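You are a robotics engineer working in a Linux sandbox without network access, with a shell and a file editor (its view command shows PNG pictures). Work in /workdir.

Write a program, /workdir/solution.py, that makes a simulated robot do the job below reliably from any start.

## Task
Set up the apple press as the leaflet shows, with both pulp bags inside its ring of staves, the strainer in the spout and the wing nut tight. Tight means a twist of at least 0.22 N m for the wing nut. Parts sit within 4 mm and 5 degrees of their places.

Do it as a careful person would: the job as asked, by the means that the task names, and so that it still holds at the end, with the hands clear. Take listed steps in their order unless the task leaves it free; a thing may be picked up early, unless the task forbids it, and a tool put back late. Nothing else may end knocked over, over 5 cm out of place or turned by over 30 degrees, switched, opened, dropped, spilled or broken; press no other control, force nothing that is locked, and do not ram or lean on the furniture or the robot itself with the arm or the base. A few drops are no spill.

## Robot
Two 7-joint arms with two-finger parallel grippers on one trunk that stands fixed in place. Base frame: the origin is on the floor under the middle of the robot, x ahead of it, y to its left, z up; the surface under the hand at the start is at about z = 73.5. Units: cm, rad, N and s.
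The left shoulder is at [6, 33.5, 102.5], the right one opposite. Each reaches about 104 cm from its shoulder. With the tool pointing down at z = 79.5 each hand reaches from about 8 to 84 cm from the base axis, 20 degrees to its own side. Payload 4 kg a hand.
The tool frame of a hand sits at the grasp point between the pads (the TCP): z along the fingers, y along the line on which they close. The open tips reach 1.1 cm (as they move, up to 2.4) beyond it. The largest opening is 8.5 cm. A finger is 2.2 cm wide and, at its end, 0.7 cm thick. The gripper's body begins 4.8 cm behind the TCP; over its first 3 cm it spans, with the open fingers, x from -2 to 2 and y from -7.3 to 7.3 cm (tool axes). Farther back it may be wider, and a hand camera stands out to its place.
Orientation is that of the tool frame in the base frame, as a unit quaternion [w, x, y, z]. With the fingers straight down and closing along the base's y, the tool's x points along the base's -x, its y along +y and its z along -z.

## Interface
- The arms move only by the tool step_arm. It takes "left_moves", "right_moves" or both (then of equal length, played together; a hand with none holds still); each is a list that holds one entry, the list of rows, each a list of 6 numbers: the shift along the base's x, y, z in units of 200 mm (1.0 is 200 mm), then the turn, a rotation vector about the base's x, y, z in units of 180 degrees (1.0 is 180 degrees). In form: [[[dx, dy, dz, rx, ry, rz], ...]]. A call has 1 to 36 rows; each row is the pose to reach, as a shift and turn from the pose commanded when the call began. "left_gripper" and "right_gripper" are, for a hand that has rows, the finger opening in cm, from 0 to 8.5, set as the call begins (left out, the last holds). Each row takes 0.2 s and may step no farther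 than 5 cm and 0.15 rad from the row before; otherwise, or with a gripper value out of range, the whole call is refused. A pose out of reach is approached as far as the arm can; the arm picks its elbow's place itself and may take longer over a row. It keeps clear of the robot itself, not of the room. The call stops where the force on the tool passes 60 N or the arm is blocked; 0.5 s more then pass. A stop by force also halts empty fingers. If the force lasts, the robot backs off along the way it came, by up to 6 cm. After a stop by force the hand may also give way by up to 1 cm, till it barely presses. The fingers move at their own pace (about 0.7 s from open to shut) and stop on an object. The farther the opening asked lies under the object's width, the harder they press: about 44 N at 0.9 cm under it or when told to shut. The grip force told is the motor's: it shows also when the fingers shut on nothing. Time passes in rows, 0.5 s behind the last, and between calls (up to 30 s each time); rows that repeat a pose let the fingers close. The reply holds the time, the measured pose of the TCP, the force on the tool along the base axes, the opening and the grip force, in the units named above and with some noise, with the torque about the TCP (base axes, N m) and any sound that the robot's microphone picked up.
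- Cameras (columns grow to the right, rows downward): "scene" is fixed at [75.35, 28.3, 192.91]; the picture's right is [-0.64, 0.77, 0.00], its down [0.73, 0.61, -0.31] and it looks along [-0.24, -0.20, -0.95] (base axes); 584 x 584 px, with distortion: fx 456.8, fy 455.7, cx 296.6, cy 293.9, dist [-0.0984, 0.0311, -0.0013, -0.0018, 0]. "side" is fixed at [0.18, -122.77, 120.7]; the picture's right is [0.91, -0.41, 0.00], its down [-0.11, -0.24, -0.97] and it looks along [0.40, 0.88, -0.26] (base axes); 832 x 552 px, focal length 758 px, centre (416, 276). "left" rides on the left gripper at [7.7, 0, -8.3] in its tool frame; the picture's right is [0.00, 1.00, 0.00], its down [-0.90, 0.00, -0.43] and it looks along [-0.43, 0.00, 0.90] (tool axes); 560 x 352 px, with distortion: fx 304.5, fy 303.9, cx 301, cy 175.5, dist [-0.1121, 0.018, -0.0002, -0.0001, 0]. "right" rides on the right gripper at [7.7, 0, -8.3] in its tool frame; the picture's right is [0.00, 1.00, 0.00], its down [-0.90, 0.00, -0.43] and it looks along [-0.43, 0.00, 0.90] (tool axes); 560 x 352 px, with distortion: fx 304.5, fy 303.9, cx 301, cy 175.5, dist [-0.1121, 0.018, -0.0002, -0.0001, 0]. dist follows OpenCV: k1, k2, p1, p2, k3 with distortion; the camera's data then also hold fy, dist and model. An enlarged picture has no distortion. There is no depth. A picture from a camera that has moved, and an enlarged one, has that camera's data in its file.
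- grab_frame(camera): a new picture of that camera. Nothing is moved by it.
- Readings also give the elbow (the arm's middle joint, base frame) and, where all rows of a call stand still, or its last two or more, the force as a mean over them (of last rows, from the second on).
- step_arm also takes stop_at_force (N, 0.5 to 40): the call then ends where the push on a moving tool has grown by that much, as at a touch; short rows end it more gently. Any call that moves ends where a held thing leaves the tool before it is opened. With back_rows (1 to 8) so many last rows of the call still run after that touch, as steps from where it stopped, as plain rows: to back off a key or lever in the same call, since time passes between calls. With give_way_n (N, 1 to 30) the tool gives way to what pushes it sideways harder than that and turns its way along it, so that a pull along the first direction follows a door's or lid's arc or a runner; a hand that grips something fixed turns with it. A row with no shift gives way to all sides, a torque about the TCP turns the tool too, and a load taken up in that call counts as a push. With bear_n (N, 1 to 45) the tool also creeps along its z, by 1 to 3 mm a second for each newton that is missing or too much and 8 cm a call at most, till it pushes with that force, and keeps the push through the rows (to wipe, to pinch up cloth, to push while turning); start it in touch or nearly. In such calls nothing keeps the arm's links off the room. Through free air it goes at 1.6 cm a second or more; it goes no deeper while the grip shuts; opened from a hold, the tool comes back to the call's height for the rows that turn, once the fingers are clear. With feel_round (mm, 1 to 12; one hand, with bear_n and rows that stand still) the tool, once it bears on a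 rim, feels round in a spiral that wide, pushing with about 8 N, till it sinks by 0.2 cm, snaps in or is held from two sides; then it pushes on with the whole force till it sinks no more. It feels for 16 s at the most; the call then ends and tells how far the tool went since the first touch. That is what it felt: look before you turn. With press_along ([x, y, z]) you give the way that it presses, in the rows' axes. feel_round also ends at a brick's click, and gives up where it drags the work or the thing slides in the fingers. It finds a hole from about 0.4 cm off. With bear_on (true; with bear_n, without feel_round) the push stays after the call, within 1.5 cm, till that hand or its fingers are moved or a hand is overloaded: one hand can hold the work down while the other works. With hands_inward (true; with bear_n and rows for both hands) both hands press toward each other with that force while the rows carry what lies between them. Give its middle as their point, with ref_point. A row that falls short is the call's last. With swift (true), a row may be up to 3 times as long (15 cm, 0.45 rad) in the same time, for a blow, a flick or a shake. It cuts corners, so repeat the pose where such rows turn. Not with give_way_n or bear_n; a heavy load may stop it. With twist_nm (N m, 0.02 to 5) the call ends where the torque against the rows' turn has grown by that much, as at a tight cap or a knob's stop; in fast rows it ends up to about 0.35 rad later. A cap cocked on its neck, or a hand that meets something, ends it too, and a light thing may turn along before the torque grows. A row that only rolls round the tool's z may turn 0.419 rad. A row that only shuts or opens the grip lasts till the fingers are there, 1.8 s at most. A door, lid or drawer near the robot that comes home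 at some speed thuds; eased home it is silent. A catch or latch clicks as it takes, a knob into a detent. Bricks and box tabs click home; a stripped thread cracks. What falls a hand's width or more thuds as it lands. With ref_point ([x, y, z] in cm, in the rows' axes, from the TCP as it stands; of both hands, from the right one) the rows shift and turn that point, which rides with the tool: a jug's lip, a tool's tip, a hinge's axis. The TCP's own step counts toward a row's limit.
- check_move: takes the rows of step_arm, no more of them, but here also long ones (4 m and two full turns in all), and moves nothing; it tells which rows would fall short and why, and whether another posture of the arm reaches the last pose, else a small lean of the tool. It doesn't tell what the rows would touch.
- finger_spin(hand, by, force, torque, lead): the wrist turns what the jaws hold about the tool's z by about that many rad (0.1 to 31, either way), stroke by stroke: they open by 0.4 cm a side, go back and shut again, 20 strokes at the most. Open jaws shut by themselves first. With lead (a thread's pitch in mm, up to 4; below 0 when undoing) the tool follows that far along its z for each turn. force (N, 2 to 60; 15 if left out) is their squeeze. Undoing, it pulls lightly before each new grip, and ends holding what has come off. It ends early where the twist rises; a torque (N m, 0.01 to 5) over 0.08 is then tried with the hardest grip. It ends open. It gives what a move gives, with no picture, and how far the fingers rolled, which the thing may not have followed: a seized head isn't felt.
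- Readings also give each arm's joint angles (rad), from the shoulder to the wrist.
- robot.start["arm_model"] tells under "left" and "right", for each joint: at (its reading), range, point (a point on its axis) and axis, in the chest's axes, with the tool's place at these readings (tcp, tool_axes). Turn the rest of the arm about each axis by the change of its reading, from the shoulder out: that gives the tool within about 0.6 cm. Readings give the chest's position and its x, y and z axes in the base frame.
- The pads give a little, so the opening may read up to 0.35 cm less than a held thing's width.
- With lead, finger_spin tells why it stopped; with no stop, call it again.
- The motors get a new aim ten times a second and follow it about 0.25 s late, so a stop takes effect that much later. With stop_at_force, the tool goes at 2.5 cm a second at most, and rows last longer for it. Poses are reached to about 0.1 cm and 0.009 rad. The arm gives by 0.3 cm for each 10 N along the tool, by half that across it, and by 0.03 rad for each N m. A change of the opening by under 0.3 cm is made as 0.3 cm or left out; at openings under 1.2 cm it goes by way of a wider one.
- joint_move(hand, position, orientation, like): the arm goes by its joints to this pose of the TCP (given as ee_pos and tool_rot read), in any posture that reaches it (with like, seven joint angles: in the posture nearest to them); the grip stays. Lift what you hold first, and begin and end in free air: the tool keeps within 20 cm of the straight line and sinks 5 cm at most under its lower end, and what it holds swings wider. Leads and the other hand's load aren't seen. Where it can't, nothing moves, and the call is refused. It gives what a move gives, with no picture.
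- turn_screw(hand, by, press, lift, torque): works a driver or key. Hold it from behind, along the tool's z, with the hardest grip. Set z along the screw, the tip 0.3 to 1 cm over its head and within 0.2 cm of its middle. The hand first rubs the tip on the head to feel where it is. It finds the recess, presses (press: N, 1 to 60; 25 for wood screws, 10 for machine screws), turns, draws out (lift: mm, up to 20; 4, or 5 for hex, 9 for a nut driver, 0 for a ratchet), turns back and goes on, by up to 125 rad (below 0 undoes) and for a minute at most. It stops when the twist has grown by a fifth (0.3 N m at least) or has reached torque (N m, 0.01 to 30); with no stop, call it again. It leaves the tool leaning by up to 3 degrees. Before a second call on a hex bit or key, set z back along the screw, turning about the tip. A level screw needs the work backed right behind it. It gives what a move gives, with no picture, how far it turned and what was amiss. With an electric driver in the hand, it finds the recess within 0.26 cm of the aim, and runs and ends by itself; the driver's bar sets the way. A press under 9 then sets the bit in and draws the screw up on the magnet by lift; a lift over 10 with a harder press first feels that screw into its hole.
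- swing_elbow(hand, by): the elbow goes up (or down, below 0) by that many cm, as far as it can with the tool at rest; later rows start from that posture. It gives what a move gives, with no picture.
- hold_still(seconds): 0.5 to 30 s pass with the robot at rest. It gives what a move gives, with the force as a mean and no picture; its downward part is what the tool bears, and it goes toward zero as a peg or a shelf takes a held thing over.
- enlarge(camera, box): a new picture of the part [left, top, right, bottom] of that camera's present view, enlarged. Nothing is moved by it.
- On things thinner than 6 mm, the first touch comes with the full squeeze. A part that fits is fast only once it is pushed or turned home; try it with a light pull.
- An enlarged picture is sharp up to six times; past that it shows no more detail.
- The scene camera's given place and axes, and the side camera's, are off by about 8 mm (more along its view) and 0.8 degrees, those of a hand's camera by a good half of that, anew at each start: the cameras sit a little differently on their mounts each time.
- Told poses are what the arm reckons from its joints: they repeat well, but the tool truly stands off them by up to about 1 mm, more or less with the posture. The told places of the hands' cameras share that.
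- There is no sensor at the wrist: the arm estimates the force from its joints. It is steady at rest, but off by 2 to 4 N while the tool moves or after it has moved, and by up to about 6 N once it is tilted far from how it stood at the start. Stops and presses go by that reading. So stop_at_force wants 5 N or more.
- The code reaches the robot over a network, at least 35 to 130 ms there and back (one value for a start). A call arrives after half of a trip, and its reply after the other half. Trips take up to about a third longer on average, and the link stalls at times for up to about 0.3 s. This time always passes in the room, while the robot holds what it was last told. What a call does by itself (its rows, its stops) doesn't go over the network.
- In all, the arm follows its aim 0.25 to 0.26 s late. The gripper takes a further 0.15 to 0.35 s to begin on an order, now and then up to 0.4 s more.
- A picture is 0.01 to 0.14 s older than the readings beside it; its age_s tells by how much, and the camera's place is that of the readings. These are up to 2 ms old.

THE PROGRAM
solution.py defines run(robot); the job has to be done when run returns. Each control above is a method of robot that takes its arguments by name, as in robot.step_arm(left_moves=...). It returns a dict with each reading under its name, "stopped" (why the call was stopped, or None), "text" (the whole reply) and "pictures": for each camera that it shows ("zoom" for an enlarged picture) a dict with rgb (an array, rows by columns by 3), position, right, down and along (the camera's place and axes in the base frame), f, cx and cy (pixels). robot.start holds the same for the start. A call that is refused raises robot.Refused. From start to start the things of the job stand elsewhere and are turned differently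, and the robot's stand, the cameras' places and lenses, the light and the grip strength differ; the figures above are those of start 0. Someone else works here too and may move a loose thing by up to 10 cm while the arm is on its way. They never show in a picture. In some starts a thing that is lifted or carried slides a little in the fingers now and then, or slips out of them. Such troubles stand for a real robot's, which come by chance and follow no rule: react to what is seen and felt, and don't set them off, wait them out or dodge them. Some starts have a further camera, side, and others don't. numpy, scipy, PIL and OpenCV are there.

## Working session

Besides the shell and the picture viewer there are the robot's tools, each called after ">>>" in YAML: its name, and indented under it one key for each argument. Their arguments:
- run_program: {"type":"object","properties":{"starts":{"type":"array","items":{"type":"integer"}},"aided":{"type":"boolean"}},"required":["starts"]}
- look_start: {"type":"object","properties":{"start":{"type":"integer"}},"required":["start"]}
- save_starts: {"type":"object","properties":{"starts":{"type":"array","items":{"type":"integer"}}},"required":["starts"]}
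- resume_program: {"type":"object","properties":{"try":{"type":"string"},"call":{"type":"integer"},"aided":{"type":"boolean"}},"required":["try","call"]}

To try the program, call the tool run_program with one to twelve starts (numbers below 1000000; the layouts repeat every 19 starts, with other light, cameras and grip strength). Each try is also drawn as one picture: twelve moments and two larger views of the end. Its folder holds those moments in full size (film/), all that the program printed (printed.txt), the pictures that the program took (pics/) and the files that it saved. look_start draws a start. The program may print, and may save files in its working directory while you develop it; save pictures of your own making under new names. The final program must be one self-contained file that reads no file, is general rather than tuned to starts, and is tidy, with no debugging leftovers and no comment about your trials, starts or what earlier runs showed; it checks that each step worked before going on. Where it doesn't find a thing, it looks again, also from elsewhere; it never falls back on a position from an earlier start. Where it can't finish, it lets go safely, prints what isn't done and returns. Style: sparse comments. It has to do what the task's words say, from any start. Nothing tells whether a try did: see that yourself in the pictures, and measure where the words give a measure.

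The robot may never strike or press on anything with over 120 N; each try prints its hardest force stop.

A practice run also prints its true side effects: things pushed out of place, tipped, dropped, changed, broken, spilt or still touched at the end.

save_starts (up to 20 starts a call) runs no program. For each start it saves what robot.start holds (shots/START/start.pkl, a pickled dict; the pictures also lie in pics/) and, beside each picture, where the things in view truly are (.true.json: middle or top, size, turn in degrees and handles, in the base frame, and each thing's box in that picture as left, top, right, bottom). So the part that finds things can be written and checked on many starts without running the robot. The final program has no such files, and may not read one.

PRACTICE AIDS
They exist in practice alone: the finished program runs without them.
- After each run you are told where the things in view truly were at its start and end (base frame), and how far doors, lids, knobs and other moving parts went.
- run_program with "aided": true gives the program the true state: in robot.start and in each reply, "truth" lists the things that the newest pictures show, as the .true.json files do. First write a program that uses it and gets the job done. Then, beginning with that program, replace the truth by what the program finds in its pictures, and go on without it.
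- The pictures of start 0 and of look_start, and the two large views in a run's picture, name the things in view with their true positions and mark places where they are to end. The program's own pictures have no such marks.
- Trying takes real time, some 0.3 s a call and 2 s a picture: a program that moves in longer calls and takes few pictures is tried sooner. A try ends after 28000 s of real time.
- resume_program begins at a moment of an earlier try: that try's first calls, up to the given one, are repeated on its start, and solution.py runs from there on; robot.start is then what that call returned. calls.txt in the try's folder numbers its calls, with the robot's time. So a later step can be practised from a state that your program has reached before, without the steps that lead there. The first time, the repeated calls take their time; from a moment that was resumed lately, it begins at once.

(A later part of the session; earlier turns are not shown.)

```bash
cd /workdir; ls -la . src src_v2 w | head -150; cat build.sh
```

```text
.:
total 116
drwxr-xr-x 10 agent agent  4096 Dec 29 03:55 .
drwxr-xr-x 22 root  root   4096 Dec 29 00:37 ..
-rwxr-xr-x  1 agent agent   283 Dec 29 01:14 build.sh
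drwxr-xr-x  2 agent agent  4096 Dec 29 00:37 pics
drwxr-xr-x 53 agent agent  4096 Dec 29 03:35 runs
drwxr-xr-x 21 agent agent  4096 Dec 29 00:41 shots
-rw-r--r--  1 agent agent 65932 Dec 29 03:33 solution.py
drwxr-xr-x  2 agent agent  4096 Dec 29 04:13 src
drwxr-xr-x  2 agent agent  4096 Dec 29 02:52 src_v1
drwxr-xr-x  2 agent agent  4096 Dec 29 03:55 src_v2
drwxr-xr-x  3 agent agent  4096 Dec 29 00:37 start0
drwxr-xr-x  2 agent agent  4096 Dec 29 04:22 w

src:
total 92
drwxr-xr-x  2 agent agent  4096 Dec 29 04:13 .
drwxr-xr-x 10 agent agent  4096 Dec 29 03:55 ..
-rw-r--r--  1 agent agent  3073 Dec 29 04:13 00_head.py
-rw-r--r--  1 agent agent  6796 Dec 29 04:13 10_arm.py
-rw-r--r--  1 agent agent 12678 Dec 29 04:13 20_parts.py
-rw-r--r--  1 agent agent 14535 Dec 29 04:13 30_vision.py
-rw-r--r--  1 agent agent  6375 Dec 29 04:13 35_hunt.py
-rw-r--r--  1 agent agent  4922 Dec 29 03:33 40_motion.py
-rw-r--r--  1 agent agent  3874 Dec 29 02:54 45_grasps.py
-rw-r--r--  1 agent agent  4889 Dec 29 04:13 50_scene.py
-rw-r--r--  1 agent agent 10296 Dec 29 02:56 60_job.py

src_v2:
total 80
drwxr-xr-x  2 agent agent  4096 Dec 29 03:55 .
drwxr-xr-x 10 agent agent  4096 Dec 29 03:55 ..
-rw-r--r--  1 agent agent  2758 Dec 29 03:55 00_head.py
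-rw-r--r--  1 agent agent  6760 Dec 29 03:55 10_arm.py
-rw-r--r--  1 agent agent 10847 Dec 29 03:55 20_parts.py
-rw-r--r--  1 agent agent 13406 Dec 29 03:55 30_vision.py
-rw-r--r--  1 agent agent  4922 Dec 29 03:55 40_motion.py
-rw-r--r--  1 agent agent  3874 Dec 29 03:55 45_grasps.py
-rw-r--r--  1 agent agent  4998 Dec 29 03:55 50_scene.py
-rw-r--r--  1 agent agent 10296 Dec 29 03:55 60_job.py

w:
total 15868
drwxr-xr-x  2 agent agent    4096 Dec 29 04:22 .
drwxr-xr-x 10 agent agent    4096 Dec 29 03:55 ..
-rw-r--r--  1 agent agent 1153018 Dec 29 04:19 a1.png
-rw-r--r--  1 agent agent 2073361 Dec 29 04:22 a2.png
-rw-r--r--  1 agent agent 2877653 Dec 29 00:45 b.png
-rw-r--r--  1 agent agent    8968 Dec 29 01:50 b.py
-rw-r--r--  1 agent agent    8960 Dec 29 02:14 b2.py
-rw-r--r--  1 agent agent    8964 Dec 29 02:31 b3.py
-rw-r--r--  1 agent agent    1538 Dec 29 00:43 base0.py
-rw-r--r--  1 agent agent    2611 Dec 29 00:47 base1.py
-rw-r--r--  1 agent agent     302 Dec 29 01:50 blob.py
-rw-r--r--  1 agent agent     525 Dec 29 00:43 bp.py
-rw-r--r--  1 agent agent     653 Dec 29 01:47 cal.pkl
-rw-r--r--  1 agent agent     440 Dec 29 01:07 cal0.pkl
-rw-r--r--  1 agent agent    5267 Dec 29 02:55 dbg.py
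-rw-r--r--  1 agent agent    1073 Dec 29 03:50 drops.py
-rw-r--r--  1 agent agent   10022 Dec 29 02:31 drv.py
-rw-r--r--  1 agent agent     466 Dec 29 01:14 e1.py
-rw-r--r--  1 agent agent    2804 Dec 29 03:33 e10.py
-rw-r--r--  1 agent agent    1447 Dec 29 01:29 e2.py
-rw-r--r--  1 agent agent    1474 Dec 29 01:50 e3.py
-rw-r--r--  1 agent agent    1457 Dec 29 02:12 e4.py
-rw-r--r--  1 agent agent    1587 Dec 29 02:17 e5.py
-rw-r--r--  1 agent agent     917 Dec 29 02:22 e6.py
-rw-r--r--  1 agent agent    1058 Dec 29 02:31 e7.py
-rw-r--r--  1 agent agent     904 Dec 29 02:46 e8.py
-rw-r--r--  1 agent agent    1303 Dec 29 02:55 e9.py
-rw-r--r--  1 agent agent     572 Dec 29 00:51 g1.py
-rw-r--r--  1 agent agent    1888 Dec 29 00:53 g2.py
-rw-r--r--  1 agent agent    1624 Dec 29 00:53 g3.py
-rw-r--r--  1 agent agent     788 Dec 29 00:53 g4.py
-rw-r--r--  1 agent agent    2501 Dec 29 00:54 g5.py
-rw-r--r--  1 agent agent     844 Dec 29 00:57 g6.py
-rw-r--r--  1 agent agent    1557 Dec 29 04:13 h1.py
-rw-r--r--  1 agent agent    3699 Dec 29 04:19 h1.txt
-rw-r--r--  1 agent agent    3678 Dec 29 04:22 h2.txt
-rw-r--r--  1 agent agent    5378 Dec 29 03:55 hunt.py
-rw-r--r--  1 agent agent     737 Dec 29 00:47 k.py
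-rw-r--r--  1 agent agent     700 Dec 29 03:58 k1.py
-rw-r--r--  1 agent agent     648 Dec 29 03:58 k2.py
-rw-r--r--  1 agent agent     660 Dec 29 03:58 k3.py
-rw-r--r--  1 agent agent     619 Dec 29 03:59 k4.py
-rw-r--r--  1 agent agent    1924 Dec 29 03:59 k5.py
-rw-r--r--  1 agent agent     958 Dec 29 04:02 k6.py
-rw-r--r--  1 agent agent     818 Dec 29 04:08 k7.py
-rw-r--r--  1 agent agent    1484 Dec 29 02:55 lib.py
-rw-r--r--  1 agent agent 3297442 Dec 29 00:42 m0.png
-rw-r--r--  1 agent agent 3359132 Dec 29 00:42 m1.png
-rw-r--r--  1 agent agent 3167492 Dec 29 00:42 m2.png
-rw-r--r--  1 agent agent     467 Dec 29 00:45 mm.py
-rw-r--r--  1 agent agent    1188 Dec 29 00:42 mont.py
-rw-r--r--  1 agent agent     650 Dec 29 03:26 multi.py
-rw-r--r--  1 agent agent    1985 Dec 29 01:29 p1.py
-rw-r--r--  1 agent agent    1132 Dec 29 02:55 p2.py
-rw-r--r--  1 agent agent    1386 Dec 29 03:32 r1.py
-rw-r--r--  1 agent agent     436 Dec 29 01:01 s1.py
-rw-r--r--  1 agent agent     606 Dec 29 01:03 s2.py
-rw-r--r--  1 agent agent    1354 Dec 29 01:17 s3.py
-rw-r--r--  1 agent agent     808 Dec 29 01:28 show.py
-rw-r--r--  1 agent agent     176 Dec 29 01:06 t1.py
-rw-r--r--  1 agent agent     998 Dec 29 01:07 t2.py
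-rw-r--r--  1 agent agent    3776 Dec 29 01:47 t3.py
-rw-r--r--  1 agent agent     987 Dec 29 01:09 t4.py
-rw-r--r--  1 agent agent     845 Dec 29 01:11 t5.py
-rw-r--r--  1 agent agent     512 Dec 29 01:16 t6.py
-rw-r--r--  1 agent agent     540 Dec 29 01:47 t7.py
-rw-r--r--  1 agent agent    1775 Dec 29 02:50 t8.py
-rw-r--r--  1 agent agent    1496 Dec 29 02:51 t9.py
-rw-r--r--  1 agent agent    4238 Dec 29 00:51 vis0.py
#!/bin/bash
# build.sh            -> final solution;  build.sh w/x.py -> debug build with that driver
cd /workdir
if [ -z "$1" ]; then cat src/*.py > solution.py; else cat src/*.py w/dbg.py "$1" > solution.py; fi
python -c "import ast;ast.parse(open('/workdir/solution.py').read())"
```

```bash
cd /workdir; cat src/00_head.py src/10_arm.py src/20_parts.py
```

```text
"""Sets up the apple press: strainer, bags, staves, hoop, plate, block, washer, wing nut."""
import collections
import functools
import itertools

import cv2
import numpy as np
from scipy.spatial import ConvexHull
from scipy.spatial.transform import Rotation

PI = np.pi
rad = np.radians
inv = np.linalg.inv
UP = np.array([0.0, 0.0, 1.0])
TABLE = 73.5


class Trouble(Exception):
    """A step did not work out; the job may try it again."""


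class Astray(Trouble):
    """A thing is not where it was taken to be."""

    def __init__(self, thing, how):
        super().__init__("the %s %s" % (thing.shape.name, how))
        self.thing = thing


# ---------------------------------------------------------------- geometry (cm, rad; poses are 4 x 4)

def rot_z(a):
    c, s = np.cos(a), np.sin(a)
    return np.array([[c, -s, 0], [s, c, 0], [0, 0, 1.0]])


def rot_y(a):
    c, s = np.cos(a), np.sin(a)
    return np.array([[c, 0, s], [0, 1.0, 0], [-s, 0, c]])


def rot_v(v):
    return cv2.Rodrigues(np.array(v, float))[0]


def log_r(R):
    return Rotation.from_matrix(R).as_rotvec()


def wrap(a, period=2 * PI):
    return (a + period / 2) % period - period / 2


def norm(v):
    return float(np.linalg.norm(v))


def unit(v):
    return v / norm(v)


def pose(p=(0, 0, 0), R=np.eye(3)):
    T = np.eye(4)
    T[:3, :3], T[:3, 3] = R, p
    return T


def flat(x=0.0, y=0.0, z=0.0, yaw=0.0):
    return pose((x, y, z), rot_z(yaw))


def pos(T):
    return T[:3, 3]


def yaw_of(T):
    return np.arctan2(T[1, 0], T[0, 0])


def tilt_of(T):
    return np.arccos(np.clip(T[2, 2], -1, 1))


def apply(T, points):
    return np.asarray(points, float) @ T[:3, :3].T + T[:3, 3]


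def shifted(T, shift):
    return pose(pos(T) + shift, T[:3, :3])


def raised(T, height):
    return shifted(T, height * UP)


def turned(T, turn, point):
    """T turned by a rotation vector about a point."""
    R = rot_v(turn)
    return pose(point + R @ (pos(T) - point), R @ T[:3, :3])


def twisted(T, twist, point):
    return shifted(turned(T, twist[3:], point), twist[:3])


def difference(A, B):
    """Shift and rotation vector that lead from A to B."""
    return pos(B) - pos(A), log_r(B[:3, :3] @ A[:3, :3].T)


def blend(A, B, t):
    shift, turn = difference(A, B)
    return pose(pos(A) + t * shift, rot_v(t * turn) @ A[:3, :3])


def between(stations, step, turn_step):
    """Poses in short steps from the first station through the others."""
    poses = []
    for A, B in zip(stations, stations[1:]):
        shift, turn = difference(A, B)
        n = int(max(norm(shift) / step, norm(turn) / turn_step)) + 1
        poses += [blend(A, B, k / n) for k in range(1, n + 1)]
    return poses


def grid(centre, half, step):
    half = np.broadcast_to(half, 2)
    return np.array(list(itertools.product(*[c + np.arange(-h, h + 1e-6, step) for c, h in zip(centre[:2], half)])))


def hand_rot(yaw, pitch=0.0):
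    """Fingers down, camera behind the heading yaw; pitch swings the fingers under the camera."""
    return rot_z(yaw) @ rot_y(pitch) @ np.diag([-1.0, 1.0, -1.0])


# ---------------------------------------------------------------- arms

CAMERA_PITCH = np.arcsin(0.43)
MOUNT = pose((7.7, 0.0, -8.3), rot_y(-CAMERA_PITCH) @ rot_z(PI / 2))
WIDE = 8.5


def reach(gap):
    """How far the finger tips stand beyond the TCP at this opening."""
    return 2.42 - 5.7 * (1 - np.sqrt(1 - ((gap / 2 - 0.6) / 5.7) ** 2))


def floats(values):
    return [float(v) for v in values]


class Arm:
    def __init__(self, robot, side):
        self.robot, self.side = robot, side
        self.sign = 1.0 if side == "left" else -1.0
        self.mirror = np.diag([1.0, self.sign, 1.0])
        model = robot.start["arm_model"][side]
        points = np.array(model["point"])
        self.shoulder = points[1] + robot.start["chest position"]
        self.upper, self.fore = norm(points[3] - points[1]), norm(points[5] - points[3])
        self.hand = norm(points[5] - model["tcp"])
        self.low, self.high = np.array(model["range"]).T
        self.lens = robot.start["pictures"][side]
        self.cam_error, self.calibrated = np.eye(4), False
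        self.held, self.held_gap = None, 0.0
        self.read(robot.start)

    def read(self, reply, aim=None):
        s = self.side
        w, x, y, z = reply[s + "_tool_rot"]
        self.T = pose(reply[s + "_ee_pos"], Rotation.from_quat([x, y, z, w]).as_matrix())
        self.q = np.array(reply[s + "_joint angles"], float)
        self.torque = np.array(reply[s + "_torque"], float)
        self.gap = float(np.clip(reply[s + "_finger_gap"], 0, WIDE))
        self.stopped = reply["stopped"]
        self.aim = aim if aim is not None and not self.stopped and norm(pos(aim) - pos(self.T)) < 0.3 else self.T
        if self.held and self.gap < self.held_gap - min(0.8, 0.6 * self.held_gap):
            raise Astray(self.let_go(), "slipped out of the fingers")

    def let_go(self):
        thing, self.held = self.held, None
        thing.put(thing.T, None)
        return thing

    def expect(self, T):
        if norm(pos(T) - pos(self.T)) > 1.5:
            raise Trouble("the %s arm was held up" % self.side)

    def forward(self, q):
        R = rot_z(-q[0]) @ rot_y(q[1])
        p = self.upper * R[:, 2]
        R = R @ rot_z(q[2]) @ rot_y(q[3])
        p = p + self.fore * R[:, 2]
        R = R @ rot_z(q[4]) @ rot_y(q[5]) @ rot_z(q[6] + PI)
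        M = self.mirror
        return pose(self.shoulder + M @ (p + self.hand * R[:, 2]), M @ R @ M)

    def solve(self, T):
        """Joint angles with the elbow up and a cost that grows near the limits, or (None, inf)."""
        M, R = self.mirror, T[:3, :3]
        w = M @ (pos(T) - self.hand * R[:, 2] - self.shoulder)
        d, a, b = norm(w), self.upper, self.fore
        if not 26.0 < d < a + b - 0.5:
            return None, np.inf
        u = w / d
        up = unit(UP - u[2] * u)
        aside = np.cross(up, u)
        along = (a * a - b * b + d * d) / (2 * d)
        best = None, np.inf
        for swivel in (0.3, 0.0, 0.6, -0.3, 0.9):
            e = along * u + np.sqrt(a * a - along ** 2) * (np.cos(swivel) * up + np.sin(swivel) * aside)
            q1, q2 = -np.arctan2(e[1], e[0]), np.arccos(e[2] / a)
            F = rot_z(-q1) @ rot_y(q2)
            f = F.T @ (w - e) / b
            q3, q4 = np.arctan2(f[1], f[0]), np.arccos(min(f[2], 1))
            W = (F @ rot_z(q3) @ rot_y(q4)).T @ M @ R @ M
            q5, q6 = np.arctan2(W[1, 2], W[0, 2]), np.arccos(min(W[2, 2], 1))
            q = np.array([q1, q2, q3, q4, q5, q6, wrap(np.arctan2(W[2, 1], -W[2, 0]) - PI)])
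            room = np.minimum(q - self.low, self.high - q)
            if room.min() < 0.1:
                continue
            tight = np.maximum(0, 1 - np.append(room, (q2, q6, 0.8 * (q4 - 0.15))) / 0.45)
            cost = 3 * (tight ** 2).sum() + 0.5 * (swivel - 0.3) ** 2 + 0.3 * max(0, abs(q5) - 1.2) ** 2
            if cost < best[1]:
                best = q, cost
            if cost < 0.05:
                break
        return best

    def arc(self, A, q0, B, q1):
        """The poses that the hand passes when the joints turn evenly."""
        errors = pos(A) - pos(self.forward(q0)), pos(B) - pos(self.forward(q1))
        for t in np.linspace(0, 1, int(abs(q1 - q0).max() / 0.09 + norm(pos(B) - pos(A)) / 5) + 2):
            yield shifted(self.forward(q0 + t * (q1 - q0)), (1 - t) * errors[0] + t * errors[1])

    def swing(self, T, q):
        x, y, z, w = Rotation.from_matrix(T[:3, :3]).as_quat()
        try:
            self.read(self.robot.joint_move(hand=self.side, position=floats(pos(T)), orientation=floats((w, x, y, z)),
                                            like=floats(q)), T)
        except self.robot.Refused:
            self.move(*list(self.arc(self.T, self.q, T, q))[1:-1], T, step=4)

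    def play(self, poses, grip=None, **options):
        """One call through these TCP poses."""
        steps = [difference(self.aim, T) for T in poses]
        options[self.side + "_moves"] = [[floats(np.r_[shift / 20, turn / PI]) for shift, turn in steps]]
        if grip is not None:
            options[self.side + "_gripper"] = float(np.clip(grip, 0, WIDE))
        self.read(self.robot.step_arm(**options), poses[-1])

    def move(self, *stations, step=2.5, **options):
        """Straight lines through these poses."""
        poses = between([self.aim, *stations], step, 0.1)
        while poses:
            self.play(poses[:35] + poses[:35][-1:], **options)
            poses = [] if self.stopped else poses[35:]

    def settle(self, T, tolerance=0.06):
        for _ in range(3):
            shift, turn = difference(self.T, T)
            if norm(shift * [1, 1, 0.5]) < tolerance and norm(turn) < 0.007:
                return
            self.aim = blend(self.aim, self.T, 0.4)
            self.move(T)

    def jaws(self, opening):
        if abs(opening - self.gap) > 0.2:
            self.play([self.aim] * 2, grip=opening)

    def view(self, points=None):
        """A picture of the hand's camera, enlarged round the given points."""
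        if points is None:
            picture = self.robot.grab_frame(camera=self.side)["pictures"][self.side]
        else:
            size = np.array(self.lens["rgb"].shape[1::-1], float)
            q = apply(inv(self.T @ MOUNT @ self.cam_error), points)
            uv = np.clip(q[:, :2] / np.maximum(q[:, 2:], 1) * self.lens["f"] + [self.lens["cx"], self.lens["cy"]], 0, size)
            half = size / 2 * np.clip(((np.ptp(uv, axis=0) + 8) / size).max(), 0.2, 1)
            middle = np.clip((uv.min(0) + uv.max(0)) / 2, half, size - half)
            picture = self.robot.enlarge(camera=self.side, box=floats(np.r_[middle - half, middle + half]))["pictures"]["zoom"]
        return View(picture, pos(self.T), self.gap, self.cam_error, 0.15 if self.calibrated else 0.6)


# ---------------------------------------------------------------- shapes of the parts

def disc(r, n=48):
    a = np.arange(n) * 2 * PI / n
    return r * np.c_[np.cos(a), np.sin(a)]


def oblong(hx, hy, x=0.0, y=0.0):
    return np.array([[-hx, -hy], [hx, -hy], [hx, hy], [-hx, hy]]) + [x, y]


def stack(*layers):
    """Corners of a convex solid from (outline, height) layers."""
    return np.vstack([np.c_[xy, np.full(len(xy), z)] for xy, z in layers])


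def prism(xy, z0, z1):
    return stack((xy, z0), (xy, z1))


def drum(r, z0, z1, bevel):
    return stack((disc(r - bevel), z0), (disc(r), z0 + bevel), (disc(r), z1 - bevel), (disc(r - bevel), z1))


def bar(hx, hy, height, bevel):
    end, side = oblong(hx - bevel, hy - bevel), oblong(hx, hy)
    return stack((end, 0), (side, bevel), (side, height - bevel), (end, height))


def along(points, spacing, closed=True, measure=None):
    """Evenly spaced points on a polyline, with its direction there."""
    points = np.asarray(points, float)
    measure = points if measure is None else measure
    if closed:
        points, measure = np.vstack([points, points[:1]]), np.vstack([measure, measure[:1]])
    s = np.r_[0, np.cumsum(np.linalg.norm(np.diff(measure, axis=0), axis=1))]
    n = int(np.clip(s[-1] / spacing, 2, 400))
    at = (np.arange(n) + 0.5) * s[-1] / n
    i = np.searchsorted(s, at) - 1
    d = points[i + 1] - points[i]
    return points[i] + d * ((at - s[i]) / (s[i + 1] - s[i]))[:, None], d / np.linalg.norm(d, axis=1)[:, None]


def crease(xy, z, spacing, shade=0, closed=True):
    """An edge seen from above: point, direction and shade (1: brighter on its left, -1: darker)."""
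    P, D = along(np.c_[xy, np.full(len(xy), z)], spacing, closed)
    return np.c_[P, D, np.full(len(P), shade)]


def border(xy, z0, z1, spacing, closed=True):
    """An upright wall round the left of a polyline: point, outward normal, foot and top."""
    P, D = along(xy, spacing, closed)
    return np.c_[P, D[:, 1], -D[:, 0], np.tile([z0, z1], (len(P), 1))]


def turn_creases(E, a):
    return np.c_[E[:, :3] @ rot_z(a).T, E[:, 3:6] @ rot_z(a).T, E[:, 6]]


def box(hx, hy, z0, z1, x=0.0, y=0.0):
    return [0, x, y, hx, hy, z0, z1]


def ring(r0, r1, z0, z1, x=0.0, y=0.0):
    return [1, x, y, r0 or -r1, r1, z0, z1]


def skin(block):
    kind, x, y, a, b, z0, z1 = block
    xy = disc(b, 4 * int(np.clip(1.5 * b, 2, 12))) if kind else np.vstack([oblong(a, b), along(oblong(a, b), 1.5)[0]])
    return stack(*[(xy + [x, y], z) for z in np.linspace(z0, z1, int((z1 - z0) / 2) + 2)])


def spins(period):
    return [flat(yaw=a) for a in np.arange(0, 2 * PI - 0.01, period or rad(15))]


class Posture:
    """How a thing rests on the table: the borders and some inner points that show from above."""

    def __init__(self, borders, core=(), period=2 * PI, local=np.eye(4)):
        self.borders, self.core, self.period, self.local = np.vstack(borders), np.array(core, float), period, local


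class Shape:
    """bulk is the room taken; solids (by their outlines) and creases give the edges to fit."""

    def __init__(self, name, bulk, solids=(), creases=(), posture=None, colour="warm", period=2 * PI, reversible=False):
        self.name, self.solids, self.posture, self.colour = name, list(solids), posture, colour
        self.period, self.reversible = period, reversible
        self.bulk = np.array(bulk, float)
        self.creases = np.vstack(creases) if creases else np.zeros((0, 7))
        self.cloud = np.vstack([skin(b) for b in self.bulk])
        self.low, self.high = self.cloud.min(0), self.cloud.max(0)
        self.middle = (self.low + self.high) / 2
        self.radius = np.linalg.norm(self.cloud - self.middle, axis=1).max()
        self.flip = pose(self.high[2] * UP, np.diag([1.0, -1.0, -1.0]))

    def distance(self, P):
        """Signed distance of points in the shape's frame from its bulk."""
        kind, x, y, a, b, z0, z1 = self.bulk.T
        x, y, z = P[..., :1] - x, P[..., 1:2] - y, P[..., 2:]
        r = np.hypot(x, y)
        d = np.array([np.where(kind, a - r, abs(x) - a), np.where(kind, r - b, abs(y) - b), np.maximum(z0 - z, z - z1)])
        return (np.sqrt((np.maximum(d, 0) ** 2).sum(0)) + np.minimum(d.max(0), 0)).min(-1)

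    def likes(self, T):
        """The poses in which the shape looks the same as at T."""
        return [P @ S for P in (T, T @ self.flip)[:1 + self.reversible] for S in spins(self.period)]

    def head_up(self, T):
        return T @ self.flip if self.reversible and T[2, 2] < 0 else T

    def foot(self, T):
        """The height of the lowest point over the table."""
        return apply(T, self.cloud)[:, 2].min() - TABLE


class Thing:
    """A shape at a place; it moves along with its holder."""

    def __init__(self, shape, local, holder=None):
        self.shape, self.local, self.holder = shape, local, holder

    @property
    def T(self):
        return self.holder.T @ self.local if self.holder else self.local

    @property
    def middle(self):
        return apply(self.T, self.shape.middle)

    def put(self, T, holder):
        self.local, self.holder = inv(holder.T) @ T if holder else T, holder


def clearance(shape, T, things, enough):
    """The least distance between a shape and these things, if that is less than enough."""
    least = enough
    for thing in things:
        other, M = thing.shape, inv(T) @ thing.T
        if least < -1 or shape.distance(apply(M, other.middle)) > other.radius + least:
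            continue
        for A, B, N in ((shape, other, M), (other, shape, inv(M))):
            P = apply(N, B.cloud)
            P = P[(abs(P - A.middle) < A.high - A.middle + least).all(1)]
            if len(P):
                least = min(least, A.distance(P).min())
    return least


@functools.lru_cache(None)
def hand_shape(gap):
    """Fingers, knuckles, body, wrist and camera in the tool frame."""
    tip, g = reach(gap), gap / 2
    parts = [(1.1, g, g + 0.7, tip - 0.65, tip), (1.1, g, g + 1.33, tip - 4, tip - 0.65),
             (1.3, g, g + 3.1, tip - 5, tip - 4), (1.4, min(g, 1.2), g + 3.7, tip - 5.8, tip - 5),
             (1.4, min(g, 1.2), g + 4.3, -4.8, tip - 5.8)]
    fingers = [box(hx, (y1 - y0) / 2, z0, z1, 0, side * (y0 + y1) / 2) for hx, y0, y1, z0, z1 in parts for side in (1, -1)]
    return Shape("hand", fingers + [box(2.0, 5.8 + gap / 5.7, -7.8, -4.8), ring(0, 4.4, -24, -7.8), ring(0, 6.5, -36, -24),
                                    box(0.9, 1.8, -12, -7.8, -4.6), box(3.5, 1.8, -13.5, -7.4, 6.8), box(2.2, 4.8, -16.3, -13.5, 5.6)])


FLOOR, SOCKET_TOP, SPINDLE_TOP, RING_R, SLOT_X, BAG_X = 5.0, 7.2, 19.7, 6.0, 12.0, 2.8
SOCKET_ANGLES = rad(15 + 30 * np.arange(12))


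def pan_creases():
    socket = np.vstack([crease(oblong(0.886, 1.385, RING_R), SOCKET_TOP, 0.55, 1),
                        crease(oblong(0.722, 1.221, RING_R), SOCKET_TOP, 0.55, -1)])
    out = [turn_creases(socket, a) for a in SOCKET_ANGLES]
    out += [crease(disc(10.6, 180)[6:-5], 6.88, 0.6, 0, False), crease(disc(10.09, 180)[6:-5], 6.88, 0.6, -1, False)]
    for s in (1, -1):
        out.append(crease([(10.7, 1.73 * s), (13.4, 1.73 * s)], 6.84, 0.25, 0, False))
        out += [crease([(x, 0.93 * s), (x, 1.33 * s)], 6.88, 0.1, -shade * s, False)
                for x, shade in ((11.5, 1), (11.7, -1), (12.3, 1), (12.5, -1))]
    return out


def bag_outline(r, x):
    a = np.linspace(-1, 1, 25) * np.arccos(x / r)
    return r * np.c_[np.cos(a), np.sin(a)] - [BAG_X, 0]


def leaflet_border():
    rise = np.arange(1.0, 12, 1.5)
    sides = [np.c_[0.6 * rise, 21 * s + 0 * rise, 0 * rise, s + 0 * rise, rise, rise] for s in (1, -1)]
    return sides + [border([(0, 21), (0, -21)], 0.2, 0.2, 1.5, False)]


WING = np.array([(1.3, 0.47), (3.7, 1.13), (3.95, 1.39), (3.95, 2.77), (3.76, 3.12), (3.36, 3.3), (2.42, 3.3), (1.3, 2.07)])
LUG = np.array([(7.3, -0.68), (8.64, -0.68), (8.64, 0.68), (7.3, 0.68)])
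BAG_LAYERS = [(4.35, 1.07, 0), (4.78, 0.77, 0.88), (4.88, 0.8, 2.2)]
RACK_HOLES = list(itertools.product((-5.4, 0, 5.4), (-2.6, 2.6)))
LYING = rot_v((-PI / 2, 0, 0))

PAN = Shape("pan", [ring(0, 10.4, 4.3, FLOOR), ring(10.1, 10.6, FLOOR, 6.9), ring(5.1, 7.0, FLOOR, SOCKET_TOP),
                    box(1.7, 1.73, 4.5, 6.85, SLOT_X), ring(0, 0.6, FLOOR, SPINDLE_TOP), box(5.0, 0.6, FLOOR, 5.7)]
            + [ring(0, 1.3, 0, 4.3, x, y) for x, y in disc(-10, 3)], [], pan_creases(),
            Posture([border(disc(10.5)[2:-1], 4.8, 6.9, 2.2, False),
                     border([(11.2, -1.73), (13.6, -1.73), (13.6, 1.73), (11.2, 1.73)], 4.8, 6.9, 0.8, False)], disc(9.8, 5)),
            "red")
SPINDLE = Shape("spindle", [ring(0, 0.6, 17, SPINDLE_TOP)], [drum(0.6, 17, SPINDLE_TOP, 0.09)],
                [crease(disc(0.51), SPINDLE_TOP, 0.08)], period=0)
RACK = Shape("rack", [box(7.8, 5.0, 0, 2.4)], [prism(oblong(7.8, 5.0), 0, 2.4)],
             [crease(oblong(1.18, 0.68, x, y), 2.4, 0.35, -1) for x, y in RACK_HOLES],
             Posture([border(oblong(7.8, 5.0), 0, 2.4, 1.2)], disc(3, 5), PI), period=PI)
TRAY = Shape("tray", [box(5.0, 2.25, 0, 1.55)], [prism(oblong(5.0, 2.25), 0, 1.55)], [],
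             Posture([border(oblong(5.0, 2.2), 0, 1.55, 0.8)], [(0, 1.2), (0, -1.2)], PI), period=PI)
JUG = Shape("jug", [ring(0, 7.5, 0, 28)], [], [], Posture([border(disc(5.6), 0, 12, 1.2)], disc(3, 5), 0), period=0)
LEAFLET = Shape("leaflet", [box(9 - 1.2 * k, 21.5, 0, 4 * k + 3, 8.5 + 1.2 * k) for k in range(7)], [], [],
                Posture(leaflet_border(), [(1, y) for y in (-20, -7, 7, 20)]), "paper")
STRAINER = Shape("strainer", [box(1.3, 0.15, 0, 3.8)], [bar(1.3, 0.155, 3.8, 0.045)], [crease(oblong(1.255, 0.11), 3.8, 0.08)],
                 period=PI)
BAG = Shape("pulp bag", [box(0.9, 4.5, 0, 6, -1.1), box(1.6, 3.4, 0, 6, -0.4), box(2.0, 1.8, 0, 6)],
            [stack(*[(bag_outline(r, x), h) for r, x, z in BAG_LAYERS for h in (z, 6 - z)])], [],
            Posture([border(bag_outline(4.75, 0.85), 0.5, 5.4, 0.7)], [(0, 0), (-0.8, 2), (-0.8, -2)]), reversible=True)
STAVE = Shape("stave", [box(1.1, 0.6, 0, 11)], [bar(1.1, 0.6, 11, 0.2)], [crease(oblong(0.9, 0.4), 11, 0.12)],
              period=PI, reversible=True)
LUGS = Shape("lugs", [box(0.8, 0.7, 0, 2.0, s * 7.85) for s in (1, -1)], [], [crease(s * LUG, 1.85, 0.1, 0, False) for s in (1, -1)])
HOOP = Shape("hoop", [ring(5.9, 7.15, 0, 1.9), *LUGS.bulk], [prism(s * LUG, 0.1, 1.93) for s in (1, -1)],
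             [crease(disc(7.08, 120), 1.86, 0.4), crease(disc(5.89, 120), 1.86, 0.4)],
             Posture([border(disc(7.15), 0, 1.9, 2.0), border(disc(5.9)[::-1], 1.9, 0.3, 2.0)], period=0), "dark", PI)
PLATE = Shape("plate", [ring(0, 4.9, 0, 1.4), ring(0, 1.6, 0, 3.4)], [drum(4.9, 0, 1.4, 0.2), drum(1.6, 1.3, 3.4, 0.05)],
              [crease(disc(0.655), 3.4, 0.12, -1)], Posture([border(disc(4.9), 0, 1.3, 1.0)], disc(3, 5), 0), period=0)
BLOCK = Shape("block", [ring(0, 2.4, 0, 3.6)], [drum(2.4, 0, 3.6, 0.2)], [],
              Posture([border(disc(2.4), 0.1, 3.5, 0.6)], disc(1.6, 5), 0), period=0, reversible=True)
WASHER = Shape("washer", [ring(0, 1.6, 0, 0.4)], [drum(1.61, 0, 0.4, 0.05)],
               [crease(disc(0.735), 0.4, 0.08), crease(disc(1.56), 0.4, 0.15)], period=0, reversible=True)
NUT = Shape("wing nut", [ring(0, 1.39, 0, 2.13), box(3.98, 0.35, 0.8, 3.3)],
            [drum(1.39, 0, 2.13, 0.11)] + [np.array([(s * x, y, z) for x, z in WING for y in (-0.35, 0.35)]) for s in (1, -1)],
            [crease(disc(0.8), 2.13, 0.15)],
            Posture([border(np.vstack([[(1.3, 0)], WING, WING[::-1] * [-1, 1], [(-1.3, 0)]]) - [0, 1.5], 1.2, 1.7, 0.55)],
                    [(0, -0.5), (2.8, 0.6), (-2.8, 0.6)], local=pose((0, -1.5, 1.4), LYING)), "red", PI)

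# A place's depth is the way from first touch to home; a part may be let go at the heights in slack.
Place = collections.namedtuple("Place", "shape local depth push landmark slack", defaults=(13, None, (0,)))
PLACES = {
    PAN: [Place(STRAINER, flat(SLOT_X, 0, FLOOR, PI / 2), 1.9, 10, PAN, (0, 0.8)),
          *[Place(BAG, flat(0, s * (BAG_X + 0.05), FLOOR, s * PI / 2), 2.2, 13, PAN) for s in (1, -1)],
          *[Place(STAVE, flat(yaw=a) @ flat(RING_R, 0, FLOOR, PI / 2), 2.2, 13, PAN) for a in SOCKET_ANGLES],
          Place(HOOP, flat(z=14.4, yaw=PI / 2), 1.6),
          Place(PLATE, flat(z=11.0), 8.7),
          Place(BLOCK, flat(z=14.4), 5.3),
          Place(WASHER, flat(z=18.0), 1.7, 8, SPINDLE, (0.45,)),
          Place(NUT, flat(z=19.38), 0.5, 7, SPINDLE)],
    RACK: [Place(STAVE, flat(x, y, 0.6), 1.8, 10, RACK) for x, y in RACK_HOLES],
    TRAY: [Place(STRAINER, flat(2.5, 0, 0.4), 1.15, 8, TRAY), Place(WASHER, flat(-2.5, 0, 2.4), 0.8, 8, TRAY)],
}
```

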